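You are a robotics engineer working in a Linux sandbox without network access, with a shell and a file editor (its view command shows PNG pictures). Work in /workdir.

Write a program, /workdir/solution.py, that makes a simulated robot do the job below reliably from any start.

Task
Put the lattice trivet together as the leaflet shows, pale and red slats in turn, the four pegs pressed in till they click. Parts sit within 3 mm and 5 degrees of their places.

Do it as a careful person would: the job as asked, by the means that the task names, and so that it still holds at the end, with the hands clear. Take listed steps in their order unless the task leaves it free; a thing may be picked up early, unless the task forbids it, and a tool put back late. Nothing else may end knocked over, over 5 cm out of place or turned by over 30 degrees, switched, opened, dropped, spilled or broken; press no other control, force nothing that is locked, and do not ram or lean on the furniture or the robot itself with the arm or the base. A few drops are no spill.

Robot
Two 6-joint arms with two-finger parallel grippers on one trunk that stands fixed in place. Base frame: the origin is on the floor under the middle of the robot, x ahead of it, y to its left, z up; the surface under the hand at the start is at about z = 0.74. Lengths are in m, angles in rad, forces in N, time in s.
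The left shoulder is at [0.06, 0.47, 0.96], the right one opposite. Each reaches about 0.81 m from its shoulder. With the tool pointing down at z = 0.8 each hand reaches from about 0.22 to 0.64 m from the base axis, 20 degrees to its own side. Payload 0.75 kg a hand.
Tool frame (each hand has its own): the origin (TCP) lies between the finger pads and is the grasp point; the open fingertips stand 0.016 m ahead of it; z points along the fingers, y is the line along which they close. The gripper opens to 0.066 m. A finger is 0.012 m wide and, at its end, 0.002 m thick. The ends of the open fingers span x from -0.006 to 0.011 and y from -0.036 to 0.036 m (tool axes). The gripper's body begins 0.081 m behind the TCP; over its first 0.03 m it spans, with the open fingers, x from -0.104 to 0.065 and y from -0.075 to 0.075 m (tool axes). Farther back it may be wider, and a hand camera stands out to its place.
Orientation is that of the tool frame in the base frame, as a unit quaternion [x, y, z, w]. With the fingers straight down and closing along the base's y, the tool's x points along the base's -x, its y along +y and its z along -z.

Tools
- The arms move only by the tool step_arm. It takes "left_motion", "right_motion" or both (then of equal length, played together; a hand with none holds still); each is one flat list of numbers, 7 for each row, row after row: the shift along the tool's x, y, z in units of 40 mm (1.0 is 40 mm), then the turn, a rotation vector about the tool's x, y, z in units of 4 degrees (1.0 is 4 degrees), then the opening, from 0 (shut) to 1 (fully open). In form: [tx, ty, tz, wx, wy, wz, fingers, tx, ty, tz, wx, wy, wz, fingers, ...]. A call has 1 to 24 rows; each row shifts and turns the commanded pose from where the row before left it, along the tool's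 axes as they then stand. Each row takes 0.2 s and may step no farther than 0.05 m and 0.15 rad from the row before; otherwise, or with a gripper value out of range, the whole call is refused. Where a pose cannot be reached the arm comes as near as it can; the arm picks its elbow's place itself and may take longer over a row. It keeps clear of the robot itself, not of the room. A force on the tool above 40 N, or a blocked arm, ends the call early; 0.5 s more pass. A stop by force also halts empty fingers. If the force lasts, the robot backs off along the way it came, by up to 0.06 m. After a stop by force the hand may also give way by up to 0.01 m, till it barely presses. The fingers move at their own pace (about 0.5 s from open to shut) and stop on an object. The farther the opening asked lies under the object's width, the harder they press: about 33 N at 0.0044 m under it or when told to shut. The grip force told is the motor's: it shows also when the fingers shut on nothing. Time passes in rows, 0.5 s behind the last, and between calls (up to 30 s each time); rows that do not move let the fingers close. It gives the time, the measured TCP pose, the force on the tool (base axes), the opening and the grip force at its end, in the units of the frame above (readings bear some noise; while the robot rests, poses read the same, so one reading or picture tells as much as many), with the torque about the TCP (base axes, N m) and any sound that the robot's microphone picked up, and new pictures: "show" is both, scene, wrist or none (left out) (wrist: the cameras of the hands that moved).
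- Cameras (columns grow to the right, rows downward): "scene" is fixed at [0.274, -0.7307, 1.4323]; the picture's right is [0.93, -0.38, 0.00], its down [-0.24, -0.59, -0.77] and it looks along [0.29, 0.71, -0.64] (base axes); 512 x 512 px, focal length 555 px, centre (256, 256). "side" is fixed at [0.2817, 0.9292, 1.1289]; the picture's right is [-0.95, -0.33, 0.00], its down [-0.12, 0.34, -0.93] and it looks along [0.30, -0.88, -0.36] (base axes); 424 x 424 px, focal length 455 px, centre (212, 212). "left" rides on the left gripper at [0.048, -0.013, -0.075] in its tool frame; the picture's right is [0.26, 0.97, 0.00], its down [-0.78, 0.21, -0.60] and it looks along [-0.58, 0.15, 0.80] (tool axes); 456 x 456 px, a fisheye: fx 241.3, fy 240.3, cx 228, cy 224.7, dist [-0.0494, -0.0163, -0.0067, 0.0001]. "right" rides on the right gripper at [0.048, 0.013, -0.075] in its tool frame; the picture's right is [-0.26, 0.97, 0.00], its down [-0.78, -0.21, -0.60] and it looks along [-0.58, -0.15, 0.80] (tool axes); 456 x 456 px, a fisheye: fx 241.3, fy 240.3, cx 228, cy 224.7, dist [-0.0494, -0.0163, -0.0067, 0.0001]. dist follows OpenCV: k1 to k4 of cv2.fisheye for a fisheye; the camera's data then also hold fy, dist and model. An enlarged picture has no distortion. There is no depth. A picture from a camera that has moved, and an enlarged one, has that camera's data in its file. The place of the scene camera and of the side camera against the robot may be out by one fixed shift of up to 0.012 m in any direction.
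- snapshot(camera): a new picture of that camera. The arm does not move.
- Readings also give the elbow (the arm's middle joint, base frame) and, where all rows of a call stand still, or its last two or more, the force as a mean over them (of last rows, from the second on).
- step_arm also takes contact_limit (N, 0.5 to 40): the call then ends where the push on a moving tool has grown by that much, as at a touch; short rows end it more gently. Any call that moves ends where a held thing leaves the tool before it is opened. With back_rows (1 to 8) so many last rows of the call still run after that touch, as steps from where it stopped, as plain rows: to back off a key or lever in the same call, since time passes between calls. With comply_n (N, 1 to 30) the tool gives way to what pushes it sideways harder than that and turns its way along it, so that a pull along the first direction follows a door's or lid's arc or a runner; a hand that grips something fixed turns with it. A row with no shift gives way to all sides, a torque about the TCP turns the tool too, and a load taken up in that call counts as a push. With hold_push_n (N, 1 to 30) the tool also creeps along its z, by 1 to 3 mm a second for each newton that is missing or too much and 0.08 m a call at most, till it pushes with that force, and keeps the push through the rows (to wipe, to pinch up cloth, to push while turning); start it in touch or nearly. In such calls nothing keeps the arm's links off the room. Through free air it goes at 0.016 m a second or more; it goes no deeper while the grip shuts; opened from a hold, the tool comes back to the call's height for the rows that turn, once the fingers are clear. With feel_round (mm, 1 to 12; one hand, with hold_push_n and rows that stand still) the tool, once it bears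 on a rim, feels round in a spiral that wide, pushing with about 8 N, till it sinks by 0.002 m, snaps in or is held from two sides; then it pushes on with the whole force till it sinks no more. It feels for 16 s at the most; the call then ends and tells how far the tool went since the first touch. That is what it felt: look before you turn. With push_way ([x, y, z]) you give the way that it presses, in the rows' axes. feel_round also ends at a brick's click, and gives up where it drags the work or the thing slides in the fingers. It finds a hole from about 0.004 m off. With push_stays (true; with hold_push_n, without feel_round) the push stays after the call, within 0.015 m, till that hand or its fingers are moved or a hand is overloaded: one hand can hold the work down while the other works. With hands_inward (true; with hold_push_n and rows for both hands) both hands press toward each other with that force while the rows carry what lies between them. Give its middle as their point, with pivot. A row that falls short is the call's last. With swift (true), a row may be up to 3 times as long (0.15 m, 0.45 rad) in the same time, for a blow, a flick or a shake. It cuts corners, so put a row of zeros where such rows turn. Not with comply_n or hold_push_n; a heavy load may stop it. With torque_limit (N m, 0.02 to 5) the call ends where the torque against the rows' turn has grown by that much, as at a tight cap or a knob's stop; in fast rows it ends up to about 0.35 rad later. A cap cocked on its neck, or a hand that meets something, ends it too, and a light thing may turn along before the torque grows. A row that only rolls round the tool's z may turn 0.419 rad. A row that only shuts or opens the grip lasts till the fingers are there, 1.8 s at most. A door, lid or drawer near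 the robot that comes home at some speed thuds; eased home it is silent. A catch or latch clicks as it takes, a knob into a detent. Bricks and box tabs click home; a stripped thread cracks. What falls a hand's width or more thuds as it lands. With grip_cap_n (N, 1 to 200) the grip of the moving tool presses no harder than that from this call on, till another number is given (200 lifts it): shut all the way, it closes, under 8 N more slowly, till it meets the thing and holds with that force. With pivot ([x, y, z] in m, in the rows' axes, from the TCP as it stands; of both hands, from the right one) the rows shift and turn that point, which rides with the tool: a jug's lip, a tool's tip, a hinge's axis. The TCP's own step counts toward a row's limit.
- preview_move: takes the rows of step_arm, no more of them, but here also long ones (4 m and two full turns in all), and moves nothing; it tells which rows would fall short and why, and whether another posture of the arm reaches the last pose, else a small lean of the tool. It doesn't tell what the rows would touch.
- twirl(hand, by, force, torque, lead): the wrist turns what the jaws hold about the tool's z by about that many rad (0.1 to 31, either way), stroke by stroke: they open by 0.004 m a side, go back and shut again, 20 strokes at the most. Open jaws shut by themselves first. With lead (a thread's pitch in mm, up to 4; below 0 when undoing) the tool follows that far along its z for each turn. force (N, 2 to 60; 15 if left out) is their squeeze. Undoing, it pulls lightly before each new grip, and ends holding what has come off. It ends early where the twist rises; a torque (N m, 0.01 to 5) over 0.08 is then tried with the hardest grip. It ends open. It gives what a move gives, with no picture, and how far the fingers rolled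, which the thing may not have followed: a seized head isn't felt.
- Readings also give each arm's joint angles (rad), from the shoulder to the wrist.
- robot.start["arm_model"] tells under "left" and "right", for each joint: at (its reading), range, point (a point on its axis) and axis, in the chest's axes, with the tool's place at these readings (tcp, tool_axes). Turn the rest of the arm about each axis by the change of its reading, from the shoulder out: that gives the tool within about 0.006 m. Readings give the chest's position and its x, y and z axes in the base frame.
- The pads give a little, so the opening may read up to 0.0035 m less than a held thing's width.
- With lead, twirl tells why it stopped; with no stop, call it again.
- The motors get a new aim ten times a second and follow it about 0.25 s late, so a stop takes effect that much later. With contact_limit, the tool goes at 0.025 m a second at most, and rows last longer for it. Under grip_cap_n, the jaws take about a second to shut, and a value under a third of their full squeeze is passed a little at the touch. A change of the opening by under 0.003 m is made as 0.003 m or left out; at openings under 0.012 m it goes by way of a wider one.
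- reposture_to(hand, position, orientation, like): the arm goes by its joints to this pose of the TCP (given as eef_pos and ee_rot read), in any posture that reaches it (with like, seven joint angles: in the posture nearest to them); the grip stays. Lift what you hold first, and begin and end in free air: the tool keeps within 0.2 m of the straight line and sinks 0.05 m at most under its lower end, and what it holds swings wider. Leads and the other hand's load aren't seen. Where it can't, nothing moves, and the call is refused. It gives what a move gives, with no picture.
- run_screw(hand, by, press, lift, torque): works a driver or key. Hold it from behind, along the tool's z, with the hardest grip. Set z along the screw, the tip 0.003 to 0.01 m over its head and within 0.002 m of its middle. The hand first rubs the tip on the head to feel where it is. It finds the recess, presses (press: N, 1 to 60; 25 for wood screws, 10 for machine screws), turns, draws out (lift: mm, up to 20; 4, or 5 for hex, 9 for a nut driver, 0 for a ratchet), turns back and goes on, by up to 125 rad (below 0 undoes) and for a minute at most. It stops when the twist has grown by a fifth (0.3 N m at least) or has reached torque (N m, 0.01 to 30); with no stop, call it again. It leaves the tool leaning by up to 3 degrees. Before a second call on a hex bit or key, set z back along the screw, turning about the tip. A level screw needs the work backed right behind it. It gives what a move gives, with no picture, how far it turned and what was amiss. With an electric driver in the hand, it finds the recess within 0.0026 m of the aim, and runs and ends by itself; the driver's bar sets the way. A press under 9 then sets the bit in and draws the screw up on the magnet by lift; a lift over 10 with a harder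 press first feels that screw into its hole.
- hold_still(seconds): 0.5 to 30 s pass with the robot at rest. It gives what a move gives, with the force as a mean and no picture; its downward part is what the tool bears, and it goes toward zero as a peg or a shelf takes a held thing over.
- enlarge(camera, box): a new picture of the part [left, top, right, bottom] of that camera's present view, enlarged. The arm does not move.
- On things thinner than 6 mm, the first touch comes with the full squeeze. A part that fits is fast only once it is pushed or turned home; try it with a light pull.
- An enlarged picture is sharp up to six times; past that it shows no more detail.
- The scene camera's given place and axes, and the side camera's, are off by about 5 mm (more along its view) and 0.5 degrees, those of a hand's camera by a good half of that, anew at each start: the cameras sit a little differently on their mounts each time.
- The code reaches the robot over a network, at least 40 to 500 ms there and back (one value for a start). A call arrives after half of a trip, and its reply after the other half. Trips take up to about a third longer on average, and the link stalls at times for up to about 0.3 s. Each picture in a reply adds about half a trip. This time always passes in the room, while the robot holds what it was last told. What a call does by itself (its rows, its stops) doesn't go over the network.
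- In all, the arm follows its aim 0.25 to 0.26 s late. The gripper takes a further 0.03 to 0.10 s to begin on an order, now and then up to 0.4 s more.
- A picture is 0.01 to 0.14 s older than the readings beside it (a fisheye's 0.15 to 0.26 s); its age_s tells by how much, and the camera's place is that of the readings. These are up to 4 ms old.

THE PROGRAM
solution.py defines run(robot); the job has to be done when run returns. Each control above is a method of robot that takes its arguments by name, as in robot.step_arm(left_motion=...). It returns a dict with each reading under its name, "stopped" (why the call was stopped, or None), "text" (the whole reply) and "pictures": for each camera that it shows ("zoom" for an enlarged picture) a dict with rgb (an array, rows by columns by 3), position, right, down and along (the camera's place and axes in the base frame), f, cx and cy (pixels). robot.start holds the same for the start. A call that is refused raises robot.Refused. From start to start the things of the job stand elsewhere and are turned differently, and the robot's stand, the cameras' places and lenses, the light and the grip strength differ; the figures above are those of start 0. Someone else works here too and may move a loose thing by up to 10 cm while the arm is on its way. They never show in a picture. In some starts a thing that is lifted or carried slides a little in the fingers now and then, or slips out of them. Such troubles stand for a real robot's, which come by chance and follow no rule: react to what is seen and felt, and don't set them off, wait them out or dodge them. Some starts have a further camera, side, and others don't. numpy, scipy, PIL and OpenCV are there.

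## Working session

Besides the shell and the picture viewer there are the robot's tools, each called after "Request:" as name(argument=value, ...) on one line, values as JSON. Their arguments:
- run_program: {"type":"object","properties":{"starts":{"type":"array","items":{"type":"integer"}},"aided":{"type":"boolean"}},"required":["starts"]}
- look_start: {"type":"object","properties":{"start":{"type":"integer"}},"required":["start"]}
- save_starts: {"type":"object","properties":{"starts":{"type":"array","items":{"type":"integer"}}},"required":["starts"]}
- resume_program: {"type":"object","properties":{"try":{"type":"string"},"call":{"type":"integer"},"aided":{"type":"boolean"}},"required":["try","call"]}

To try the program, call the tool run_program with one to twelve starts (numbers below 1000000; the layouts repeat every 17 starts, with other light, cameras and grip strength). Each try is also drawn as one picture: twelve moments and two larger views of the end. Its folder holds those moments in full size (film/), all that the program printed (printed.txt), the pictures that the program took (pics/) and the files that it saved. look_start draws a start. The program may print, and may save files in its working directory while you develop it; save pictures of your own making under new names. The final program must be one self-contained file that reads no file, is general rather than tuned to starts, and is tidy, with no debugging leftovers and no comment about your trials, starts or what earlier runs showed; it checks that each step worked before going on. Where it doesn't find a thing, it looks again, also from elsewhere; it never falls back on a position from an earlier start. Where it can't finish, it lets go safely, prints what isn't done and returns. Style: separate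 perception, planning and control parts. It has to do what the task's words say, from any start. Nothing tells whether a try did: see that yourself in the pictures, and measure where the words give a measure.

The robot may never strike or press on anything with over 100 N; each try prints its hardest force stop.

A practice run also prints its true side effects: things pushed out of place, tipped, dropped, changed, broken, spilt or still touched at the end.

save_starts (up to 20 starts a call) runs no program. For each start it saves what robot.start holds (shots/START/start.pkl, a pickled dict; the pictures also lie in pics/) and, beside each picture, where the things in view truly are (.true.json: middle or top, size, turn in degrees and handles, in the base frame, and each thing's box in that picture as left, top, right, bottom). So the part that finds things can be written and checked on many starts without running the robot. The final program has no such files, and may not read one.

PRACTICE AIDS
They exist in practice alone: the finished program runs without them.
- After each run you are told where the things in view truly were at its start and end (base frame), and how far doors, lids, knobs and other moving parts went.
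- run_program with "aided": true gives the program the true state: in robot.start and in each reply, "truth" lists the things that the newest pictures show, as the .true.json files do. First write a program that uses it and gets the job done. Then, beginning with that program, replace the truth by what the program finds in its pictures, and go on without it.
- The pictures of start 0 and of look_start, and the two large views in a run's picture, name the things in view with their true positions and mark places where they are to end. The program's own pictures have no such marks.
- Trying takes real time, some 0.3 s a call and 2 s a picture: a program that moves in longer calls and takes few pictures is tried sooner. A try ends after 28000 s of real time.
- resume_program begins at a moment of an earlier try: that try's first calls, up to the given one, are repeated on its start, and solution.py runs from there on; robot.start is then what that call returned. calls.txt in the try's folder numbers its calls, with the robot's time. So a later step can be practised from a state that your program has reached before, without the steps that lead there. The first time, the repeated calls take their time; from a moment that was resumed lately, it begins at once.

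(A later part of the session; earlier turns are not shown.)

```bash
cd /workdir; cat src/p5_arm.py src/p7_job.py
```

```text
# =============================================================================
# Control: one arm
# =============================================================================

FAST, SLOW = 0.04, 0.002
EMPTY_GAP = 0.004


class Link:
    """The robot, and the readings that it gave last."""

    def __init__(self, robot):
        self.robot, self.reply = robot, robot.start

    def call(self, control, **arguments):
        try:
            self.reply = {**self.reply, **getattr(self.robot, control)(**arguments)}
        except self.robot.Refused as refusal:
            raise Trouble(f"{control} was refused: {refusal}") from None
        return self.reply

    def heard(self, sound):
        return any(line.startswith("heard") and sound in line for line in self.reply["text"].splitlines())


class Arm:
    """Moves one arm to true poses, making up for its joints' offsets, sag and friction."""

    FRICTION = np.array([2.4, 5.8, 6.3, 2.2, 2.9, 2.8]) * 1e-3
    SLACK = np.array([0.5, 1.5, 1.5, 1.5, 2.0, 1.5]) * 1e-3
    COMPLIANCE = np.array([3.2, 3.2, 3.2, 15, 15, 15]) * 1e-3
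    ROW_SHIFT, ROW_TURN, MOST_ROWS = 0.04, 4 * DEG, 24

    def __init__(self, link, side):
        self.link, self.side = link, side
        self.nominal = self.kinematics = Kinematics(side)
        self.lens = Lens(link.reply["pictures"][side])
        self.mount = inverse(self.read_tool) @ camera_pose(link.reply["pictures"][side])
        self.command = self.aim = self.joints
        self.ways = np.zeros(6)
        self.reset_trim()
        self.opening = 1.0
        self.load = self.table_colour = None

    def reading(self, name):
        return np.array(self.link.reply[f"{self.side}_{name}"])

    @property
    def read_tool(self):
        return pose(Rotation.from_quat(self.reading("ee_rot")).as_matrix(), self.reading("eef_pos"))

    @property
    def joints(self):
        return self.nominal.joints(self.read_tool)

    @property
    def tool(self):
        return self.kinematics.tool(self.joints)

    @property
    def gap(self):
        return float(self.reading("finger_gap"))

    @property
    def force(self):
        return self.reading("wrist_force")

    @property
    def held(self):
        """The load in the base frame."""
        return Thing(self.load.shape, self.tool @ self.load.pose)

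    @property
    def bulk(self):
        """The hand, the forearm and the load, as things in the other arm's way."""
        forearm = self.kinematics.links(self.joints)[0] @ spin(Y, self.joints[2])
        return [Thing(hand_for(self.gap), self.tool), Thing(FOREARM_BULK, forearm)] + ([self.held] if self.load else [])

    def picture(self, calibrated=True):
        return Picture(self, self.link.call("snapshot", camera=self.side)["pictures"][self.side], calibrated)

    def close_up(self, points):
        """An enlarged picture of these points."""
        pixels = self.lens.project(apply(inverse(self.tool @ self.mount), points))
        size = int(np.clip(np.ptp(pixels, axis=0).max() + 30, 80, self.lens.size))
        corner = np.clip((pixels.min(0) + pixels.max(0) - size) / 2, 0, self.lens.size - size).astype(int)
        reply = self.link.call("enlarge", camera=self.side, box=np.r_[corner, corner + size].tolist())
        return Picture(self, reply["pictures"]["zoom"])

    def check_hold(self):
        if self.load and self.gap < EMPTY_GAP:
            raise Trouble(f"the {self.load.shape.name} has left the {self.side} hand")

    def reset_trim(self):
        """Forgets what was learnt about each joint's sag and friction, which change with the posture."""
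        self.trim, self.trim_doubt = np.zeros((6, 2)), np.tile(np.diag([0.002, 0.0015]) ** 2, (6, 1, 1))

    def lead(self, joints):
        """How far the command has to be ahead of joints that move in their present ways."""
        load = self.kinematics.shoulder_load(joints)
        sag = np.array([0, 0.002 + 0.0032 * load, 0.0055, 0, 0, 0])
        return self.ways * (self.FRICTION + [0, 0.002 * load, 0, 0, 0, 0] + self.trim[:, 1]) - sag + self.trim[:, 0]

    def reposture(self, command):
        """Goes by the joints to a posture in free air; this also makes the command known."""
        goal = self.nominal.tool(command)
        self.link.call("reposture_to", hand=self.side, position=goal[:3, 3].tolist(),
                       orientation=Rotation.from_matrix(goal[:3, :3]).as_quat().tolist(),
                       like=np.insert(command, 2, 0).tolist())
        self.command = command
        self.check_hold()

    def lose_track(self):
        """Takes the command to lie where the arm has come to rest."""
        self.ways = np.zeros(6)
        self.reset_trim()
        self.command = self.joints + self.lead(self.joints)

    def send(self, commands, still=1, **options):
        """Plays joint commands as rows; tells whether they ran to their end."""
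        poses = self.nominal.tool(np.array([self.command] + list(commands) + list(commands[-1:]) * still))
        steps = twist_of(inverse(poses[:-1]) @ poses[1:])
        rows = np.c_[steps[:, 3:] / self.ROW_SHIFT, steps[:, :3] / self.ROW_TURN, np.full(len(steps), self.opening)]
        self.command = commands[-1]
        for batch in np.array_split(rows, -(-len(rows) // self.MOST_ROWS)):
            if self.link.call("step_arm", **{self.side + "_motion": batch.ravel().tolist()}, **options)["stopped"]:
                self.lose_track()
                self.check_hold()
                return False
        self.check_hold()
        return True

    def rows_between(self, start, end, pace):
        """Joint commands from start to end that move the tool by at most pace each."""
        tools = self.nominal.tool(np.linspace(start, end, 9))
        steps = twist_of(inverse(tools[:-1]) @ tools[1:])
        count = 8 * max(norm(steps[:, 3:]).max() / pace, norm(steps[:, :3]).max() / min(0.135, 6 * pace))
        return list(np.linspace(start, end, int(count) + 2)[1:])

    def follow(self, path, pace=FAST, **options):
        """Moves through true joint postures."""
        joints, commands = self.joints, [self.command]
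        for goal in path:
            moving = np.abs(goal - joints) > np.where((goal - joints) * self.ways > 0, 0, self.SLACK)
            self.ways = np.where(moving, np.sign(goal - joints), self.ways)
            commands += self.rows_between(commands[-1], joints + self.lead(joints), max(pace, 2 * SLOW))[:-1]
            joints = np.where(moving, goal, joints)
            commands += self.rows_between(commands[-1], joints + self.lead(joints), pace)
        self.aim = joints
        return self.send(commands[1:], **options)

    def line(self, goal, pace=FAST / 2, **options):
        """Moves the tool straight to a pose."""
        step = twist_of(inverse(self.tool) @ goal)
        count = int(max(norm(step[3:]) / 0.015, norm(step[:3]) / 0.1)) + 1
        tools = between(self.tool, goal, np.arange(1, count + 1) / count)
        return self.follow(self.kinematics.joints(tools), pace, **options)

    def ease(self, goal):
        """Moves slowly through free air to a pose, and learns from how far each joint misses."""
        if self.line(goal, SLOW):
            effects = np.c_[np.ones(6), self.ways]
            spreads = (self.trim_doubt @ effects[..., None])[..., 0]
            gains = spreads / ((spreads * effects).sum(1, keepdims=True) + 0.0004 ** 2)
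            self.trim += gains * np.clip(self.aim - self.joints, -0.02, 0.02)[:, None]
            self.trim_doubt += 0.0005 ** 2 * np.eye(2) - gains[..., None] * spreads[:, None]
            note('   ease', (self.tool - goal)[:3, 3] * 1000, (self.joints - self.aim) * 1000, self.ways.astype(int))

    def settle(self, goal):
        """Eases to a pose till the tool stands plumb with it."""
        for _ in range(4):
            self.ease(goal)
            if norm((self.tool - goal)[:3, 3] * [1, 1, 0.5]) < 0.8 * MM:
                break

    def bear_down(self, tool, force):
        """Presses straight down with a force, keeping the hand plumb over a tool pose."""
        goal = self.kinematics.joints(shift((self.tool - tool)[2, 3] * Z) @ tool)
        levers = (self.kinematics.tool(goal + MM * np.eye(6)) - self.kinematics.tool(goal))[:, 2, 3] / MM
        self.ways = np.where(np.abs(levers) > 0.03, -np.sign(levers), self.ways)
        self.trim[:, 0] += 0.6 * (goal - self.joints)
        command = goal + self.lead(goal) - force * self.COMPLIANCE * levers
        return self.send(self.rows_between(self.command, command, SLOW), still=2)

    def grip(self, gap, **options):
        """Opens or shuts the fingers towards a gap."""
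        self.opening = float(np.clip(gap / FULL_OPENING, 0, 1))
        self.send([self.command], **options)


# =============================================================================
# The job
# =============================================================================

SETBACKS = (Trouble, ValueError, LookupError, cv2.error)


class Job:
    """Works through the leaflet, and sorts out what goes wrong on the way."""

    def __init__(self, robot):
        self.worker = Worker(robot)
        self.scene, self.arms = self.worker.scene, self.worker.arms
        self.pressed, self.failed_picks, self.doubt = set(), [], None

    def open_steps(self, steps=range(len(STEPS))):
        return [step for step in steps
                if step not in self.scene.fitted or (STEPS[step][0] is PEG and step not in self.pressed)]

    def get_ready(self):
        """Calibrates the arms on the empty frame, and finds what lies on the table."""
        for arm in self.arms:
            arm.reposture(rest_posture(arm))
        self.worker.locate_frame()
        self.worker.calibrate(views=5)
        self.worker.survey()
        for _ in range(2):
            if any(map(self.scene.missing, KINDS)):
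                self.worker.survey()

    def bring_frame_near(self):
        """Drags the frame to where the arms can do the open steps best."""
        scene, stay = self.scene, self.worker.stay
        for _ in range(5):
            room = room_map(scene.table, [TRUNK] + scene.fixtures + scene.loose)
            plans = plan_drags(self.arms, scene.frame.pose, [STEPS[step] for step in self.open_steps()], room)
            strokes = (plan_stroke(self.arms, strokes[0], scene) if strokes else () for _, strokes in plans)
            stroke = next(stroke for stroke in strokes if stroke is not None)
            note('drags', plans[0][0], len(plans[0][1]), bool(stroke))
            if not stroke:
                break
            self.worker.drag(*stroke)
        if self.worker.stay > stay and not scene.fitted:
            self.worker.calibrate(views=3)

    def choose_pick(self, steps):
        """The best pick for these steps, of a part that is known well enough."""
        scene, shape = self.scene, STEPS[steps[0]][0]
        for _ in range(6):
            parts = [part for part in scene.loose if part.shape is shape]
            if not parts:
                self.worker.survey([shape])
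                if not any(part.shape is shape for part in scene.loose):
                    break
                continue
            pick = plan_pick(self.arms, scene, steps, self.failed_picks)
            if pick and (shape is not PEG or pick.part.inspected):
                return pick
            part = pick.part if pick else min(parts, key=lambda part: part.inspected)
            if part.inspected:
                part.inspected = False
                raise Trouble(f"the {shape.name} can't be gripped where it lies")
            self.worker.search(part.position, 0.045, shape)
        raise Trouble(f"no {shape.name} can be made out")

    def confirm(self, step):
        """Counts a step's part as fitted only if it is seen to lie in its place."""
        self.doubt = (self.scene.frame.pose @ STEPS[step][1])[:3, 3]
        part = self.worker.look_at_seat(step)
        if not part:
            del self.scene.fitted[step]
            raise Trouble(f"the {STEPS[step][0].name} does not lie in its place")
        self.scene.fitted[step], self.doubt = part, None

    def fit_one(self, steps):
        """Takes a part to the place of one of these steps."""
        worker, pick = self.worker, self.choose_pick(steps)
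        arm, self.doubt = pick.arm, pick.part.position
        note('PICK', pick.part.shape.name, arm.side, pick.part.position * 1000, pick.cost, pick.width, pick.span, np.arccos(-pick.tool[2, 2].clip(-1, 1)) / DEG, pick.load.position * 1000)
        self.failed_picks.append(pick.tool)
        worker.pick(pick)
        for _ in range(3):
            if not np.isfinite(plan_fitting(arm, self.scene, steps)[0]):
                arm = worker.hand_over(arm, steps)
        step = worker.fit(arm, steps)
        self.failed_picks.pop()
        self.doubt = None
        if STEPS[step][0] is not PEG:
            self.confirm(step)

    def press_home(self, step):
        """Presses a standing peg till it clicks; one that won't go down counts as loose again."""
        scene = self.scene
        for _ in range(2):
            clicked, proud = self.worker.press(step)
            if clicked or proud < 0.005:
                if not clicked:
                    self.confirm(step)
                self.pressed.add(step)
                bar = scene.bar_hole(step)[0]
                if any(scene.bar_hole(other)[0] == bar for other in self.open_steps()):
                    scene.fitted[bar] = self.worker.look_at_seat(bar) or scene.fitted[bar]
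                return
        scene.loose.append(Thing(PEG, shift((proud - 0.0015) * Z) @ scene.frame.pose @ scene.fitted.pop(step).pose))
        scene.loose[-1].inspected = True
        raise Trouble("the peg does not click in")

    def free_hands(self):
        """Sets down what the hands hold; notes where a part may lie that is no longer known."""
        for arm in self.arms:
            if arm.load and arm.gap < EMPTY_GAP:
                self.doubt, arm.load = arm.held.position, None
            if arm.load:
                self.doubt = self.worker.set_down(arm)
            if arm.opening < 1:
                self.worker.let_go(arm, arm.gap)

    def recover(self, shape):
        """Gets the hands free and the scene right again after a trouble."""
        self.free_hands()
        if self.doubt is not None:
            spot, self.doubt = self.doubt, None
            self.worker.search(spot, 0.05, shape)
            if self.scene.missing(shape):
                self.worker.search(spot, 0.14, shape)

    def complete(self, group):
        """Does a group of like steps."""
        shape, troubled = STEPS[group[0]][0], group[0] == 0
        for _ in range(6 * len(group)):
            steps = self.open_steps(group)
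            if not steps:
                return
            try:
                if troubled:
                    self.recover(shape)
                    self.bring_frame_near()
                troubled = False
                checkpoint(self, steps)
                standing = [step for step in steps if step in self.scene.fitted]
                if standing:
                    self.press_home(standing[0])
                else:
                    self.fit_one(steps)
            except SETBACKS as trouble:
                note('TROUBLE', trouble, '' if isinstance(trouble, Trouble) else traceback.format_exc())
                print(f"Trying again: {trouble}.")
                troubled = True
        if self.open_steps(group):
            raise Trouble(f"too many tries with the {shape.name}s")

    def finish(self):
        self.free_hands()
        for arm in self.arms:
            self.worker.rest(arm)


def persist(action, tries=3):
    """Runs an action, again after a setback; tells whether it got through."""
    for _ in range(tries):
        try:
            action()
            return True
        except SETBACKS as trouble:
            note('TROUBLE', trouble, '' if isinstance(trouble, Trouble) else traceback.format_exc())
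            print(f"Setback: {trouble}.")
    return False


def run(robot):
    job = Job(robot)
    if persist(job.get_ready):
        for group in GROUPS:
            if not persist(functools.partial(job.complete, group), tries=1):
                break
    persist(job.finish)
    left = [STEPS[step][0].name for step in job.open_steps()]
    print("Not done: " + ", ".join(left) + "." if left else "The trivet is put together.")
```

```bash
cd /workdir; cat src/p6_skills.py
```

```text
# =============================================================================
# Control: moving about and looking
# =============================================================================

class Observer:
    """Moves both arms about freely, and keeps the scene up to date with their cameras."""

    def __init__(self, robot):
        self.link, self.scene = Link(robot), Scene()
        self.arms = [Arm(self.link, side) for side in ("left", "right")]
        self.random = np.random.default_rng(0)
        self.sightings, self.stay = [], 0

    def other(self, arm):
        return self.arms[arm is self.arms[0]]

    def nearest_first(self, spot):
        return sorted(self.arms, key=lambda arm: (bool(arm.load), norm(arm.kinematics.shoulder - spot)))

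    def travel(self, arm, joints):
        things = self.scene.things() + self.other(arm).bulk
        arm.reset_trim()
        if not arm.follow(plan_route(arm, joints, things), pace=0.03 if arm.load else 0.045):
            raise Trouble(f"the {arm.side} arm was stopped on its way: {self.link.reply['stopped']}")

    def rest(self, arm):
        if np.abs(arm.joints - rest_posture(arm)).max() > 0.1:
            self.travel(arm, rest_posture(arm))

    def hover(self, arm, tool):
        """Takes the tool to a pose in free air, with the other arm out of the way."""
        self.rest(self.other(arm))
        self.travel(arm, arm.kinematics.joints(tool))
        arm.reposture(arm.command)

    def view(self, arm, points, distance, side=Z):
        """A picture of the points in a list, which is empty where the arm can't take one."""
        joints = plan_view(arm, points, self.scene.things(), distance, side)
        if joints is None:
            return []
        self.hover(arm, arm.kinematics.tool(joints))
        return [arm.picture(calibrated=arm.table_colour is not None)]

    def two_views(self, points, distance, slant=0.55):
        """Pictures of the points from either side of the nearest free arm."""
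        arm = self.nearest_first(points.mean(0))[0]
        home = np.angle(as_complex(arm.kinematics.shoulder - points.mean(0)))
        bearings = home + np.array([-1, 1]) * self.random.uniform(0.7, 1.3)
        return [picture for bearing in bearings for picture in self.view(arm, points, distance, view_side(bearing, slant))]

    def watch(self, arm, spot):
        """Has the other arm look at a spot under an arm's hand from the side; tells whether it can."""
        helper = self.other(arm)
        across = unit(arm.tool[:3, 1] * [1, 1, 0])
        side = unit(across * np.sign(across @ (helper.kinematics.shoulder - spot)) + 0.6 * Z)
        for distance in (0.26, 0.36, 0.46):
            joints = plan_view(helper, square(spot, 0.05), self.scene.things() + arm.bulk, distance, side, arm.bulk[:2])
            if joints is not None:
                self.travel(helper, joints)
                return True
        return False

    def locate_frame(self):
        """Looks for the frame where it was, and then all over the table."""
        scene = self.scene
        spots = [[x, y, TABLE] for y in (0, 0.2, -0.2, 0.4, -0.4) for x in (0.5, 0.36)]
        for spot in np.array(([scene.frame.position] * 2 if scene.frame else []) + spots):
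            side = view_side(self.random.uniform(0, 2 * np.pi), 0.2)
            for picture in self.view(self.nearest_first(spot)[0], square(spot, 0.17), 0.3, side):
                frame = find_frame(picture, yaw_of(scene.frame.pose) if scene.frame else 0, scene.fitted)
                note('locate', frame and (frame.position * 1000, yaw_of(frame.pose) / DEG, frame.match), picture=picture, things=[frame] if frame else [])
                if frame:
                    scene.frame = Thing(FRAME, frame.pose)
                    return
        raise Trouble("the frame is not in sight")

    def calibrate(self, views):
        """Looks at the empty frame from many sides, till both arms' kinematics agree about it."""
        scene = self.scene
        for _ in range(4):
            pictures = {arm: [] for arm in self.arms}
            for arm, distance in itertools.product(self.arms, np.resize([0.25, 0.17, 0.2, 0.28], views)):
                side = view_side(2.4 * len(self.sightings) + self.random.uniform(-0.3, 0.3), 0.5)
                for picture in self.view(arm, apply(scene.frame.pose, FRAME.edges[::12, :3]), distance, side):
                    pictures[arm].append(picture)
                    frame = find_frame(picture, yaw_of(scene.frame.pose), ())
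                    if frame:
                        scene.frame.pose = frame.pose
                        self.sightings.append(Sighting(picture, frame, self.stay))
            for arm in self.arms:
                if arm.table_colour is None and len(pictures[arm]) > 2:
                    arm.mount = locate_camera(arm, pictures[arm])
            if self.sightings:
                scene.frame.pose, trust = calibrate(self.arms, self.sightings)
                self.stay = self.sightings[-1].stay
                note('calibrated', (trust * 10).astype(int), [s.stay for s in self.sightings], scene.frame.position * 1000, yaw_of(scene.frame.pose) / DEG)
                if min(trust @ [seen.arm is arm for seen in self.sightings] for arm in self.arms) > 3.3:
                    for arm in self.arms:
                        if arm.table_colour is None:
                            arm.table_colour = table_colour(pictures[arm], scene.frame)
                    return
            self.locate_frame()
        raise Trouble("the hand cameras do not agree about the frame")

    def overview(self, spread):
        """Pictures of the whole table; spread varies where they are taken from."""
        pictures = []
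        for arm in self.arms:
            for x, y in ((0.30, 0.14), (0.46, 0.14), (0.66, 0.16), (0.70, 0.40), (0.56, 0.32), (0.42, 0.42)):
                spot = np.array([x, -arm.kinematics.sign * y, TABLE]) + spread * self.random.uniform(-0.04, 0.04, 3) * [1, 1, 0]
                side = view_side(self.random.uniform(0, 2 * np.pi), 0.3 * spread)
                pictures += self.view(arm, square(spot, 0.12), 0.28 - 0.04 * spread, side)
        return pictures

    def survey(self, shapes=KINDS):
        """Looks over the table for the parts of these shapes that are missing, and at first for the fixtures."""
        scene, first = self.scene, self.scene.table is None
        pictures = self.overview(0 if first else 1)
        note('survey', pictures=pictures)
        if first:
            scene.table, scene.fixtures = find_fixtures(pictures)
        scene.loose += find_parts(pictures, scene, shapes)
        note('found', [(f.shape.name[:3], *(f.position * 1000).astype(int).tolist(), int(np.arccos(f.pose[2, 2]) / DEG), round(float(merit(f)), 2)) for f in scene.loose])

    def search(self, spot, radius, shape):
        """Looks at a place from two sides, and finds the loose parts of a shape there anew."""
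        scene, spot = self.scene, np.r_[spot[:2], TABLE + 0.02]
        reach = radius + shape.size[0] / 2
        pictures = self.two_views(square(spot, 0.7 * reach), min(0.11 + 0.8 * reach, 0.28))
        scene.loose = [part for part in scene.loose
                       if part.shape is not shape or norm((part.position - spot)[:2]) > 0.6 * radius]
        found = find_parts(pictures, scene, [shape], norm(map_points(spot[2]) - spot) < reach + 0.015)
        for picture in pictures:
            note('search', spot * 1000, radius, [(f.shape.name, (f.position * 1000).round(), int(np.arccos(f.pose[2, 2]) / DEG), round(float(f.score), 2), round(float(f.match), 2)) for f in found], picture=picture, things=found)
        for part in found:
            part.inspected = radius < 0.07
        scene.loose += found

    def check_load(self, arm):
        """Measures how the part sits in the fingers; gives the picture."""
        picture = arm.picture()
        seen = fit_held(picture, arm.held)
        note('load', seen.match, seen.seen, twist_of(inverse(arm.tool) @ seen.pose @ inverse(arm.load.pose)) * 1000, arm.gap, picture=picture, things=[seen])
        if seen.shape is PEG:
            close_up = arm.close_up(seen.points)
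            seen = fit_held_closely(close_up, [arm.held, seen])
            note('closely', seen.match, seen.seen, twist_of(inverse(arm.tool) @ seen.pose @ inverse(arm.load.pose)) * 1000, picture=close_up, things=[seen])
        if seen.match > 0.4:
            arm.load.pose = inverse(arm.tool) @ seen.pose
        return picture

    def hover_at_frame(self, arm, tool):
        """Hovers at a pose in the frame's frame, and measures from there the load and the frame's place."""
        scene = self.scene
        for first in (True, False):
            before = scene.frame.pose
            self.hover(arm, before @ tool)
            picture = self.check_load(arm) if arm.load else arm.picture()
            seen = track_trivet(picture, before, scene.fitted, [arm.held] if arm.load else [])
            note('frame', seen.match, seen.seen, twist_of(inverse(before) @ seen.pose) * 1000, picture=picture, things=[seen])
            if seen.match > FAIR_MATCH:
                scene.frame.pose = seen.pose
                return
            if first:
                self.locate_frame()
                if norm(twist_of(inverse(before) @ scene.frame.pose) * [0, 0, 0.15, 1, 1, 0]) > 0.02:
                    raise Trouble("the frame has been moved")

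    def look_at_seat(self, step):
        """The part that lies in a step's place, in the frame's frame; None if none does in repeated looks."""
        scene, (shape, place) = self.scene, STEPS[step]
        where, others = scene.frame.pose @ place, [other for other in scene.fitted if other != step]
        around = scene.things(fitted=False) + [Thing(STEPS[other][0], scene.frame.pose @ STEPS[other][1]) for other in others]
        pictures = []
        for slant in (0.9, 0.7) if shape is PEG else (0.55, 0.7):
            for picture in self.two_views(apply(where, shape.points), 0.1 + 0.45 * shape.size[0], slant):
                trivet = track_trivet(picture, scene.frame.pose, others, [Thing(shape, where)])
                note('align', trivet.match, trivet.seen, twist_of(inverse(scene.frame.pose) @ trivet.pose) * 1000)
                if trivet.match > FAIR_MATCH:
                    picture.align(trivet, scene.frame.pose)
                pictures.append(picture)
            seen = fit_seated(pictures, shape, where, around)
            for picture in pictures[-2:]:
                note('seat', step, seen.match, seen.seen, twist_of(inverse(where) @ seen.pose) * 1000, picture=picture, things=[seen])
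            if seen.match > 0.35 and norm(seen.points - apply(where, shape.points)).max() < 0.0045:
                return Thing(shape, inverse(scene.frame.pose) @ seen.pose)
        return None


# =============================================================================
# Control: the hands' skills
# =============================================================================

HOVER = 0.045
TOUCH = 14


class Worker(Observer):
    """What the hands can do with the parts; each skill checks its outcome and updates the scene."""

    def close_on(self, arm, tool, span, things):
        """Goes in along the fingers, as far open as there is room for, and grips."""
        plays = np.array([PICK_PLAY, 0.004, 0.005, 0.007, 0.009])
        room = [hand_clearance(tool, span + 2 * play, things, enough=0.002, floor=-np.inf) for play in plays]
        arm.opening = min((span + 2 * plays[room > room[0] - 0.0003].max()) / FULL_OPENING, 1)
        arm.line(tool @ shift(-0.030 * Z))
        arm.ease(tool @ shift(-0.018 * Z))
        arm.line(tool, SLOW, contact_limit=TOUCH)
        note('close_on', twist_of(inverse(tool) @ arm.tool) * 1000, self.link.reply['stopped'])
        if norm(arm.tool[:3, 3] - tool[:3, 3]) < 0.005:
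            arm.grip(0)
            note('gap', arm.gap)
            if EMPTY_GAP < arm.gap < span + 0.005:
                return
        self.let_go(arm, span)
        raise Trouble("the fingers missed their hold")

    def let_go(self, arm, width):
        """Opens a little, draws back along the fingers, and opens fully."""
        arm.load = None
        arm.grip(width + 2 * RELEASE_PLAY + 0.002)
        arm.line(arm.tool @ shift(-0.025 * Z))
        arm.opening = 1.0
        arm.line(shift(0.015 * Z) @ arm.tool @ shift(-0.025 * Z), still=2)

    def pick(self, pick):
        arm, part = pick.arm, pick.part
        self.hover(arm, shift(0.015 * Z) @ pick.tool @ shift(-HOVER * Z))
        things = self.scene.things(without=part)
        picture = arm.picture()
        seen = fit_resting(picture, part, things)
        note('pick', part.shape.name, seen.score, seen.match, seen.seen, twist_of(inverse(part.pose) @ seen.pose) * 1000, picture=picture, things=[seen])
        if merit(seen) < 0.25:
            raise Trouble(f"the {part.shape.name} is not where it was")
        if isinstance(part.shape, NotchedBar):
            turned = fit_resting(picture, Thing(part.shape, seen.pose @ spin(X, np.pi)), things)
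            note('turned', merit(seen), merit(turned))
            if merit(turned) > merit(seen) + 0.03:
                raise Trouble(f"the {part.shape.name} lies the other way up")
        part.pose = seen.pose
        self.close_on(arm, pick.tool, pick.span, things)
        self.scene.loose.remove(part)
        arm.load = pick.load
        arm.line(shift(0.05 * Z) @ arm.tool)
        self.check_load(arm)

    def set_down(self, arm):
        """Lays the load on a free spot; gives that spot."""
        tool = plan_set_down(arm, self.scene)
        self.hover(arm, shift(0.04 * Z) @ tool)
        arm.line(shift(0.012 * Z) @ tool)
        arm.line(tool, SLOW, contact_limit=8)
        self.scene.loose.append(arm.held)
        self.let_go(arm, arm.gap)
        return self.scene.loose[-1].position

    def hand_over(self, giver, steps):
        """Passes the load to the other hand, and gives that hand's arm."""
        taker, shape = self.other(giver), giver.load.shape
        onward = fitting_costs(self.arms, self.scene, steps)
        cost, give, take, width = plan_handover(giver, taker, giver.load, giver.gap, self.scene, onward)
        note('handover', cost, width)
        if give is None:
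            raise Trouble(f"no way to hand the {shape.name} over")
        self.hover(giver, give)
        self.check_load(giver)
        self.travel(taker, taker.kinematics.joints(giver.held.pose @ take @ shift(-0.06 * Z)))
        taker.reposture(taker.command)
        picture, hand = taker.picture(), Thing(hand_for(giver.gap), giver.tool)
        seen = fit_edges([picture], giver.held, 12, (0.02,) * 3 + (0.003,) * 3, [hand])
        note('offer', seen.score, seen.match, seen.seen, twist_of(inverse(giver.held.pose) @ seen.pose) * 1000, picture=picture, things=[seen])
        self.close_on(taker, (seen if seen.match > 0.4 else giver.held).pose @ take, width, [hand])
        taker.load = Thing(shape, inverse(take))
        self.let_go(giver, giver.gap)
        self.rest(giver)
        self.check_load(taker)
        return taker

    def enter_bar(self, arm, step, place, sway):
        """Works the held bar down into a place; tells whether it got there."""
        stages = plan_entry(arm, place, release_place(self.scene, step), sway)
        if arm.load.shape is END_BAR:
            arm.line(shift(0.02 * Z) @ stages[0][0])
        arm.ease(shift(0.007 * Z) @ stages[0][0])
        arm.ease(stages[0][0])
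        note('entry', twist_of(inverse(stages[0][0]) @ arm.tool) * 1000, arm.force)
        for stage in stages:
            options = {"contact_limit": 8} if stage is stages[-1] else {}
            arm.follow(arm.kinematics.joints(stage), SLOW, **options)
            note('stage', (arm.tool - stage[-1])[:3, 3] * 1000, arm.force)
            if arm.tool[2, 3] - stage[-1, 2, 3] > 0.0045:
                return False
        self.check_load(arm)
        misfit = (arm.held.points - apply(place, arm.load.shape.points))[:, 2]
        note('down', misfit.min() * 1000, misfit.max() * 1000)
        return misfit.max() < 0.007

    def aim_peg(self, arm, viewers, hole):
        """Brings the held peg plumb over a hole by sight; gives the peg's pose against the hole, or None."""
        peg = arm.held.pose
        arm.ease(plan_upright(arm.tool, peg, hole + 0.014 * Z))
        grasp = arm.load.pose
        for _ in range(4):
            arm.settle(plan_upright(arm.tool, arm.tool @ grasp, hole + 0.006 * Z))
            points = np.vstack([arm.held.points, square(hole, 0.012)])
            peg = find_peg_over_hole([viewer.close_up(points) for viewer in viewers], arm.held, hole, arm.bulk[0])
            if peg is None:
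                return None
            grasp = inverse(arm.tool) @ peg
            note('aim', (tip_of(peg) - hole) * 1000, peg[:2, 2] / DEG, (tip_of(peg) - tip_of(arm.held.pose)) * 1000)
            if norm((tip_of(peg) - hole)[:2]) < 0.002 and norm(peg[:2, 2]) < 3 * DEG:
                break
        return peg

    def enter_peg(self, arm, step):
        """Lowers the held peg through the end bar into the frame's hole; tells whether it got there."""
        hole, rest = self.scene.bar_hole(step)[1], tip_of(release_place(self.scene, step))
        viewers = [arm] + [self.other(arm)] * self.watch(arm, hole + 0.004 * Z)
        for _ in range(3):
            peg = self.aim_peg(arm, viewers, hole)
            if peg is None:
                break
            upright = plan_upright(arm.tool, peg, np.zeros(3))
            arm.settle(shift(hole + 0.003 * Z) @ upright)
            arm.line(shift(hole - 0.006 * Z) @ upright, SLOW)
            note('bar', ((arm.tool - upright)[:3, 3] - hole) * 1000, arm.force)
            for sway in (0, 0.0012, 0.0024) * int(arm.tool[2, 3] - upright[2, 3] < hole[2] - 0.003):
                ways = turn(np.outer(np.arange(5) * np.pi / 2, Z)) @ X * sway if sway else [0.007 * Z]
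                arm.follow(arm.kinematics.joints(shift(rest - 0.001 * Z + np.vstack([ways, 0 * Z])) @ upright), SLOW)
                note('frame', sway, ((arm.tool - upright)[:3, 3] - rest) * 1000, arm.force)
                if arm.tool[2, 3] - upright[2, 3] < rest[2] + 0.003:
                    return True
            arm.line(shift((hole[2] + 0.02 + upright[2, 3] - arm.tool[2, 3]) * Z) @ arm.tool, 2 * SLOW)
            self.check_load(arm)
        return False

    def fit(self, arm, steps):
        """Sets the load into the place of one of these steps, and gives that step."""
        scene, shape = self.scene, arm.load.shape
        for attempt in range(2 if shape is PEG else 5):
            cost, step, place = plan_fitting(arm, scene, steps)
            note('fit', shape.name, step, cost, arm.side, np.arccos(-(place @ inverse(arm.load.pose))[2, 2].clip(-1, 1)) / DEG)
            if not np.isfinite(cost):
                break
            place = inverse(scene.frame.pose) @ place
            aside = -0.04 * np.sign(place[0, 3]) * X * (shape is END_BAR)
            self.hover_at_frame(arm, shift(HOVER * Z + aside) @ place @ inverse(arm.load.pose))
            place, sway = scene.frame.pose @ place, 1 + 0.4 * attempt
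            if self.enter_peg(arm, step) if shape is PEG else self.enter_bar(arm, step, place, sway):
                self.release(arm)
                scene.fitted[step] = Thing(*STEPS[step])
                return step
            arm.line(shift(0.03 * Z) @ arm.tool)
        raise Trouble(f"the {shape.name} does not go into its place")

    def release(self, arm):
        """Lets go of a fitted part; a runner, which went in tilted, is helped to drop."""
        width = arm.gap
        if arm.load.shape is RUNNER:
            arm.load = None
            arm.grip(0.016)
            arm.follow(arm.kinematics.joints(arm.tool @ shift(np.outer([4, -4, 0], Y) * MM)), SLOW)
        self.let_go(arm, width)

    def press(self, step):
        """Pushes a peg down with the shut fingertips; tells whether it clicked, and how proud they stayed."""
        arm, press = plan_press(self.arms, self.scene, step)
        self.hover_at_frame(arm, shift(0.055 * Z) @ press)
        tool, arm.opening = self.scene.frame.pose @ press, 0.0
        note('press', arm.side, np.arccos(-tool[2, 2].clip(-1, 1)) / DEG)
        arm.line(shift(0.028 * Z) @ tool, still=3)
        arm.ease(shift(0.017 * Z) @ tool)
        arm.line(tool, SLOW, contact_limit=6)
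        note('touch', (arm.tool - tool)[:3, 3] * 1000, arm.force)
        clicked = self.link.heard("snap")
        for force in range(6, 42, 3):
            seated = clicked
            done = arm.bear_down(tool, force)
            note('push', force, twist_of(inverse(tool) @ arm.tool)[:3] * 1000, (arm.tool - tool)[:3, 3] * 1000, arm.force)
            clicked, proud = clicked or self.link.heard("snap"), arm.tool[2, 3] - tool[2, 3]
            if seated or not done or arm.force[2] > 33 or proud < -0.005:
                break
        arm.reset_trim()
        arm.line(shift(0.03 * Z) @ tool)
        arm.opening = 1.0
        arm.line(shift(0.055 * Z) @ tool, still=2)
        return clicked, proud

    def drag(self, arm, tools):
        """Grips the frame's wall at the first of these poses and pulls it through the others."""
        scene, before = self.scene, self.scene.frame.pose
        self.hover_at_frame(arm, inverse(before) @ shift(0.015 * Z) @ tools[0] @ shift(-HOVER * Z))
        tools = scene.frame.pose @ inverse(before) @ tools
        self.close_on(arm, tools[0], 0.010, scene.things(without=scene.frame))
        grasp = inverse(scene.frame.pose) @ arm.tool
        arm.follow(arm.kinematics.joints(tools[1:]), pace=0.012)
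        note('drag', twist_of(inverse(tools[-1]) @ arm.tool) * 1000, arm.force, self.link.reply['stopped'])
        scene.frame.pose = arm.tool @ inverse(grasp)
        self.stay += 1
        self.let_go(arm, 0.016)
        self.locate_frame()
```

```bash
cd /workdir; cat dev/harness.py dev/ed.py dev/lib.py dev/f1.py dev/f2.py dev/f5.py
```

```text
import pickle,sys,time,os,traceback,io
np.set_printoptions(precision=1,suppress=True,linewidth=250)
TEXTS=open('texts.txt','a'); NOTES=open('notes.txt','a'); COUNT=[0]; SHOTS=[0]; CLOCK=[0]
def draw(p,things,scale=1,around=()):
    im=cv2.resize(p.rgb,None,fx=scale,fy=scale,interpolation=cv2.INTER_CUBIC).copy()
    for t in things:
        e=EdgeSamples(p,t.shape,t.pose,around)
        for (u,v),pol in zip(e.pixels*scale,e.polarity): im[max(0,int(v-.5)):int(v+1.5),max(0,int(u-.5)):int(u+1.5)]=(0,160,255) if pol else (0,255,0)
    return im
def pack(p): return dict(side=p.arm.side,joints=p.joints,data=dict(p.data,rgb=cv2.imencode('.png',p.rgb)[1]),kin=p.arm.kinematics.__dict__,mount=p.arm.mount,gap=p.arm.gap,colour=p.arm.table_colour)
def note(*a,picture=None,things=(),pictures=()):
    tag=''
    for p in ([picture] if picture is not None else pictures):
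        SHOTS[0]+=1; tag=f'[n{SHOTS[0]:03d}]'
        pickle.dump(dict(pack(p),things=[(t.shape.name,t.pose) for t in things],fitted=sorted(JOB[0].scene.fitted)),open(f'n{SHOTS[0]:03d}.pkl','wb'))
    print(f'#{COUNT[0]}',tag,*[f'{x:.3f}' if isinstance(x,float) else x for x in a],file=NOTES,flush=True)
_call=Link.call
def _counted(self,control,**kw):
    try: r=_call(self,control,**kw)
    finally: COUNT[0]+=1
    CLOCK[0]=r['clock']
    extra=[l for l in r['text'].split('\n') if not l.startswith(('left','right','chest','clock','taken')) and 'stops so far' not in l and 'times; it has an f' not in l and l.strip()]
    if extra: note('   reply',[l.replace('; the commanded pose now lies on the row\'s line, as far along as the tool got','').replace('the force on the tool changed by as much as was asked','touch') for l in extra])
    if not COUNT[0]%50: print(list(r),r['text'],file=TEXTS,flush=True)
    return r
Link.call=_counted
SHAPES={s.name:s for s in (FRAME,RUNNER,PALE_SLAT,RED_SLAT,END_BAR,PEG,BOARD,HOLDER,LEAFLET)}
JOB=[None]
class Saver(pickle.Pickler):
    def persistent_id(s,o):
        if isinstance(o,Shape) and SHAPES.get(o.name) is o: return ('shape',o.name)
        if isinstance(o,Link): return ('link',)
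        if isinstance(o,type) and globals().get(o.__name__) is o and o.__module__ in(__name__,'<run_path>'): return ('class',o.__name__)
    def reducer_override(s,o):
        if type(o).__name__ in('Job','Worker','Scene','Arm','Thing','Kinematics','Lens','Sighting','Shape'): return object.__new__,(type(o),),o.__dict__
        return NotImplemented
LIMIT={'troubles':8,'clock':2400,'same':3}; TROUBLES=[0]; LAST=[]
class Abort(Exception): pass
_print=print
def print(*a,**k):
    if not k and str(a[0]).startswith('Trying again'):
        TROUBLES[0]+=1
        LAST.append(a[0])
        if TROUBLES[0]>LIMIT['troubles'] or (len(LAST)>=LIMIT['same'] and len(set(LAST[-LIMIT['same']:]))==1) or CLOCK[0]>LIMIT['clock']: _print(*a); raise Abort('troubles')
    _print(*a,**k)
_run0=run
def run(robot):
    try: _run0(robot)
    except Abort as e: _print('ABORT',e)
    _print(f'clock {CLOCK[0]:.0f} calls {COUNT[0]} cpu {time.process_time():.0f}')
def checkpoint(job,name):
    if CLOCK[0]>LIMIT['clock']: raise Abort('clock')
    with open(f'cp_{COUNT[0]}.pkl','wb') as f: Saver(f).dump((job,COUNT[0],SHOTS[0],{k:v for k,v in job.worker.link.reply.items() if k!='pictures'}))
    note('== checkpoint',name,f'clock {CLOCK[0]:.0f} cpu {time.process_time():.0f}')
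def restore(robot,path):
    link=Link(robot)
    class Loader(pickle.Unpickler):
        def persistent_load(s,k): return SHAPES[k[1]] if k[0]=='shape' else link if k[0]=='link' else globals()[k[1]]
    job,COUNT[0],SHOTS[0],reply=Loader(open(path,'rb')).load(); link.reply={**reply,**link.reply}; JOB[0]=job; return job
_init=Job.__init__
def _remember(self,robot): _init(self,robot); JOB[0]=self
Job.__init__=_remember
def resume_from(path):
    def init(self,robot):
        _init(self,robot) if 'left' in robot.start.get('pictures',{}) and 'right' in robot.start['pictures'] else None
        self.__dict__.update(restore(robot,'/workdir/runs/'+path).__dict__); JOB[0]=self
        for a in self.arms: a.reset_trim(); a.aim=a.joints
    Job.__init__=init; Job.get_ready=lambda self:None
def sub(p,*pairs):
    p='/workdir/'+p; s=open(p).read()
    for a,b in pairs:
        if isinstance(a,tuple):
            i=s.index(a[0]); j=s.index(a[1],i) if a[1] else len(s); s=s[:i]+b+s[j:]
        else:
            assert a in s,a; s=s.replace(a,b)
    open(p,'w').write(s)
import sys,pickle,glob,time; sys.path.insert(0,'/workdir')
import build
def note(*a,**k):
    if VERBOSE[0]: print(*a)
VERBOSE=[True]
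open('/tmp/SRC.py','w').write(build.source()); exec(compile(build.source(),'/tmp/SRC.py','exec'))
from PIL import Image
np.set_printoptions(precision=2,suppress=True,linewidth=200)
def mont(ims,nc,out='pics/m.png',scale=1):
    ims=[np.dstack([i]*3) if i.ndim==2 else i for i in ims]
    h=max(i.shape[0] for i in ims); w=max(i.shape[1] for i in ims)
    W=np.zeros((h*((len(ims)+nc-1)//nc),w*nc,3),np.uint8)
    for k,i in enumerate(ims): W[k//nc*h:k//nc*h+i.shape[0],k%nc*w:k%nc*w+i.shape[1]]=np.clip(i,0,255)
    if scale!=1: W=cv2.resize(W,None,fx=scale,fy=scale,interpolation=cv2.INTER_AREA if scale<1 else cv2.INTER_CUBIC)
    Image.fromarray(W).save('/workdir/'+out)
S10=[0,2,3,4,6,7,9,13,15,16]
def d10(s): return pickle.load(open(f'/workdir/runs/010_start{s}/log.pkl','rb'))
class FakeRobot: pass
def fake_arms(s):
    R=FakeRobot(); R.start=pickle.load(open(f'/workdir/shots/{s}/start.pkl','rb'))
    return {k:Arm(Link(R),k) for k in('left','right')}
def pic_of(arms,d,cal=True):
    a=arms[d['side']]; a.link.reply=d['r']; return Picture(a,d['pic'],cal)
def draw(p,things,scale=1,around=(),im=None):
    im=cv2.resize(p.rgb if im is None else im,None,fx=scale,fy=scale,interpolation=cv2.INTER_CUBIC).copy()
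    for t in things:
        e=EdgeSamples(p,t.shape,t.pose,around)
        for (u,v),pol in zip(e.pixels*scale,e.polarity): im[max(0,int(v-.5)):int(v+1.5),max(0,int(u-.5)):int(u+1.5)]=(0,0,255) if pol else (0,200,0)
    return im
def align(where,ref):
    return where@spin(Z,np.pi) if where[:3,0]@ref[:3,0]<0 else where
def cal10(s,D=None,verbose=False,only=None):
    D=D or d10(s); arms=fake_arms(s); F=pickle.load(open('/workdir/dev/frames10.pkl','rb'))[s]; S=[]; ref=None
    for k,a in arms.items(): a.mount=locate_camera(a,[pic_of(arms,d,False) for d in D['log'] if d['side']==k][:9])
    for k,side,q,T,info,sc,seen in F:
        if only and not only(k,side): continue
        p=pic_of(arms,D['log'][k],False); w=p.pose@T
        if norm(w[:2,3]-[.5,0])>.2: continue
        if ref is None: ref=w
        if w[:3,0]@ref[:3,0]<0:
            w=w@spin(Z,np.pi); A=np.diag([-1,-1,1,-1,-1,1.]); info=A@info@A
        f=Thing(FRAME,w); f.information=info
        S.append(Sighting(p,f,int(s==3 and np.linalg.norm(w[:2,3]-[.517,-.034])<.045)))
    t=time.time(); places,mis=calibrate(list(arms.values()),S)
    if verbose:
        tf=[t for t in D['truth'] if 'frame' in t['name']][0]
        print(s,round(time.time()-t,2),'frame err',(places[0][:2,3]-tf['centre'][:2])*1000,round(wrap(yaw_of(places[0])-tf['yaw']*DEG,np.pi)/DEG,1),'mis',np.round(mis).astype(int))
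        for a in arms.values(): print('   ',np.r_[a.kinematics.offsets,twist_of(inverse(a.nominal.base)@a.kinematics.base),twist_of(inverse(a.nominal.hand)@a.kinematics.hand)].__mul__(1000).round(1))
        E=np.array([twist_of(inverse(places[x.stay])@x.pose) for x,m in zip(S,mis) if m<6]); print('    rms',E.std(0)*1000)
    return D,arms,places,S
SH={'long dark runner':RUNNER,'pale slat':PALE_SLAT,'red slat':RED_SLAT,'end bar':END_BAR,'brass peg':PEG}
def true_things(truth,only_flat=True):
    out=[]
    for t in truth:
        if t['name'] in SH and (not only_flat or (t['tilt']==0 and t['name']!='brass peg')):
            x=Thing(SH[t['name']],flat_pose(*t['centre'],t['yaw']*DEG+(np.pi/2 if t['name']=='end bar' else 0))); x.tilt=t['tilt']; out.append(x)
    return out
def load_cal(s):
    arms=fake_arms(s); c,places=pickle.load(open('/workdir/dev/cal10.pkl','rb'))[s]
    for k,a in arms.items(): a.kinematics.__dict__; a.kinematics=Kinematics(k); a.kinematics.__dict__.update(c[k][0]); a.mount=c[k][1]
    return d10(s),arms,places
exec(open('/workdir/dev/truth.py').read())
import json
def shot_truth(s):
    th={}
    for f in glob.glob(f'/workdir/shots/{s}/pics/*.true.json'):
        for t in json.load(open(f))['things']: th[(t['name'],tuple(t['centre']))]=t
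    return list(th.values())
def top_view(sc,extra=(),scale=1):
    im=np.dstack([sc.table*60]*3).astype(np.uint8).copy()
    col={'dark':(150,90,60),'pale':(255,255,200),'red':(255,0,0),'brass':(255,220,0),'grey':(100,200,255),'wood':(120,120,120),'cloth':(200,0,200)}
    for t in sc.things()+list(extra):
        c=(t.points[:,1::-1]-MAP_CORNER[::-1])/MAP_CELL
        cv2.polylines(im,[cv2.convexHull(np.round(c).astype(np.int32))],True,col[t.shape.material])
    return im[::-1,::-1][30:370,70:630].copy()
SHAPES={s.name:s for s in (FRAME,RUNNER,PALE_SLAT,RED_SLAT,END_BAR,PEG,BOARD,HOLDER,LEAFLET)}
class FakeArm:
    def __init__(s,d):
        s.side,s.joints,s.mount,s.gap=d['side'],d['joints'],d['mount'],d['gap']; s.kinematics=Kinematics(s.side); s.kinematics.__dict__.update(d['kin']); s.tool=s.kinematics.tool(s.joints); s.lens=Lens(d['data'])
def unpack(d):
    if d['data']['rgb'].ndim<3: d['data']['rgb']=cv2.imdecode(d['data']['rgb'],1)
    a=FakeArm(d); a.table_colour=d.get('colour'); return Picture(a,d['data'])
def checkpoint(*a): pass
def load_cp(path):
    R=FakeRobot(); R.start={}; link=Link(R)
    class Loader(pickle.Unpickler):
        def persistent_load(s,k): return SHAPES[k[1]] if k[0]=='shape' else link if k[0]=='link' else globals()[k[1]]
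    job,_,_,link.reply=Loader(open('/workdir/runs/'+path,'rb')).load(); return job
def noted(run,n):
    d=pickle.load(open(glob.glob(f'/workdir/runs/{run}/n{n:03d}.pkl')[0],'rb'))
    return unpack(d),[Thing(SHAPES.get(k) or assembly(tuple(d.get('fitted',()))),w) for k,w in d['things']]
def moves(run):
    out=[]
    with open(glob.glob(f'/workdir/runs/{run}/moves.pkl')[0],'rb') as f:
        try:
            while True: out.append(pickle.load(f))
        except EOFError: return out
from lib import *
import re
def survey_pics(run,k=0):
    L=[l for l in open(f'/workdir/runs/{run}/notes.txt') if '] survey' in l]
    n=int(re.search(r'\[n(\d+)\]',L[k]).group(1))
    out=[]
    for i in range(n,n-12,-1):
        p,_=noted(run,i); out.append(p)
    return out[::-1]
def first_cp(run):
    return min(glob.glob(f'/workdir/runs/{run}/cp_*.pkl'),key=lambda f:int(re.search(r'cp_(\d+)',f).group(1))).split('runs/')[1]
if __name__=='__main__':
    ims=[]
    for s in sys.argv[1:]:
        run=f'039_start{s}'; P=survey_pics(run); job=load_cp(first_cp(run)); sc=job.scene
        c,h=from_above(P,TABLE+0.012)
        im=np.clip(np.exp(c)*130*h[...,None],0,255).astype(np.uint8).copy()
        for t in sc.things():
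            for b in (t.shape.boxes if t.shape.material=='cloth' else [None]):
                pts=t.points if b is None else apply(t.pose,box_points(b,1))
                cc=(pts[:,1::-1]-MAP_CORNER[::-1])/MAP_CELL
                cv2.polylines(im,[cv2.convexHull(np.round(cc).astype(np.int32))],True,(0,255,255))
        ims.append(im[::-1,::-1][:330])
    mont(ims,2)
from f1 import *
VERBOSE[0]=False
S39=[1,2,3,4,5,6,8,9,10,11,13,14]
def centre(f): return f.position-(.0125*f.pose[:3,2] if f.shape is PEG else 0)
def truths(s): return [t for t in shot_truth(s%17) if t['name'] in SH]
def report(s,F,off=None):
    T=truths(s); used=set(); out=[]
    for t in T:
        c=[f for f in F if f.shape is SH[t['name']] and norm(centre(f)-t['centre'])<.024]
        if not c: out.append(f"MISS {t['name']} {t['centre']} {t['tilt']}"); continue
        f=max(c,key=merit); used|={id(x) for x in c}; tilt=np.arccos(f.pose[2,2])/DEG
        if f.shape is END_BAR: tilt=min(tilt,180-tilt)
        e=(centre(f)-t['centre'])*1000
        bad=''
        if f.shape is PEG and 60<t['tilt']<120 and 'axis' in t: pass
        out.append(f"{f.shape.name[:3]}{merit(f)*100:.0f}"+(f" z{e[2]:.0f}" if abs(e[2])>3 else '')+(f" T{tilt:.0f}/{t['tilt']}" if abs(tilt-t['tilt'])>6 else ''))
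    fa=' '.join(f"{f.shape.name[:3]}{merit(f)*100:.0f}@{f.position[0]*100:.0f},{f.position[1]*100:.0f}" for f in sorted(F,key=merit)[::-1] if id(f) not in used)
    print(s,'; '.join(out),'  FALSE '+fa if fa else '',flush=True)
def scene39(s,k=0,run='039'):
    run=f'{run}_start{s}'; P=survey_pics(run,k); sc=Scene(); sc.table,sc.fixtures=find_fixtures(survey_pics(run,0) if k else P)
    L=[l for l in open(f'/workdir/runs/{run}/notes.txt') if 'calibrated' in l][0]
    x,y,z,yaw=map(float,re.findall(r'-?\d+\.?\d*',L.split(']')[-2]+' '+L.split(']')[-1]))
    sc.frame=Thing(FRAME,flat_pose(x/1000,y/1000,z/1000,yaw*DEG)); return P,sc
if __name__=='__main__':
    for s in list(map(int,sys.argv[1:])) or S39:
        P,sc=scene39(s); t0=time.time(); F=find_parts(P,sc,KINDS); report(s,F)
from f2 import *
def board_truth(s):
    return {('L' if t['centre'][1]>0 else 'R'):t for t in shot_truth(s%17) if 'board' in t['name']}
for s in list(map(int,sys.argv[1:])) or S39:
    P,sc=scene39(s); T=board_truth(s); fr=[t for t in shot_truth(s) if 'frame' in t['name']][0]; off=sc.frame.position[:2]-fr['centre'][:2]; o=[]
    for b in sc.fixtures[:2]:
        k='L' if b.position[1]>0 else 'R'
        views=best_views(P,b.points,4); x,y,yaw=combinations(np.arange(-10,11)*.003,np.arange(-10,11)*.003,np.arange(-3,4)*.012)
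        _,st=best_pose(views,b,b.pose@flat_pose(x,y,0,yaw))
        f=fit_edges(views,Thing(BOARD,st),4,(1e-4,1e-4,.02,.004,.004,1e-5),by_material=False)
        o.append(f"{k} {(twist_of(inverse(b.pose)@f.pose)[[3,4,2]]*1000).round()} m{f.match:.2f}"+(f" err {((b.position[:2]-off-T[k]['centre'][:2])*1000).round()} {((f.position[:2]-off-T[k]['centre'][:2])*1000).round()}" if k in T else ''))
    print(s,' | '.join(o),flush=True)
```

```bash
cd /workdir/dev; (time python3 f2.py 1 2 3 4 5 6) > /tmp/f2a.txt 2>&1 & (time python3 f2.py 8 9 10 11 13 14) > /tmp/f2b.txt 2>&1; wait; cat /tmp/f2a.txt /tmp/f2b.txt
```

```text
1 run62; run64; run58; pal56; red69; pal70; red71; pal48; MISS end bar [0.55, 0.339, 0.756] 0; end75; peg54; peg40 z5 T41/0; peg43; peg76 
2 run72; run67; run60; pal67; red53; pal67; red66; pal49; end65; end49; peg51; peg32 z13 T77/0; peg60; peg38 
3 run53; run71; run65; pal61 T8/15; red52; pal60; red77; pal54; end67; end55; peg69; peg46 z11 T72/0; peg41; peg35 T72/79 
4 run42; run64; run58; pal70; red66; pal75; red58; pal76; end70; end43; MISS brass peg [0.377, 0.396, 0.752] 99; peg48; peg71; MISS brass peg [0.545, 0.439, 0.747] 78   FALSE peg42@72,-49 peg35@73,-54
5 run65; run66; run69; pal73; red75; pal70; red56; MISS pale slat [0.406, -0.234, 0.763] 0; end61; MISS end bar [0.722, -0.342, 0.755] 6; peg37; MISS brass peg [0.52, 0.345, 0.77] 0; peg46; peg31 z15 T166/82   FALSE peg52@72,-55
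6 MISS long dark runner [0.484, 0.158, 0.746] 90; run70; run63; pal55; red76; pal82; red76; pal77; end74; MISS end bar [0.718, -0.346, 0.755] 11; peg43; peg38 z10 T73/0; peg67; peg42 

real	3m53.709s
user	3m48.594s
sys	0m0.854s
8 run71; run66; run55; pal62; red69; pal75; red46; pal52; end65; end55; peg37 z7 T112/78; peg43; peg43; peg52 z-4 
9 run70; run74; run66; pal62; red76; pal80; red68; pal70; end66; end63; peg41; peg30 z11 T73/0; peg42 z12 T178/78; peg44 
10 run48 z4; run48; run45 z3; pal52; red64; pal58; red64; MISS pale slat [0.552, -0.187, 0.763] 0; end42; end69; peg60; peg46 T90/79; MISS brass peg [0.665, 0.446, 0.747] 79; peg29   FALSE peg35@77,-58
11 run61; run62; run64; pal50; red69; pal80; red64; pal64; end61; end78; peg40; peg59; peg46 z-3; peg47 
13 run58; run62; run58; pal69; red58; pal64; red62; pal71; end60; end66; peg64; peg54 T85/78; peg44; peg60 
14 run63; run65; run63; pal65; red72; pal80; red66; pal77; end70; end60; peg46; peg39 z7 T47/0; peg49; peg56 

real	3m49.550s
user	3m44.825s
sys	0m0.561s
```

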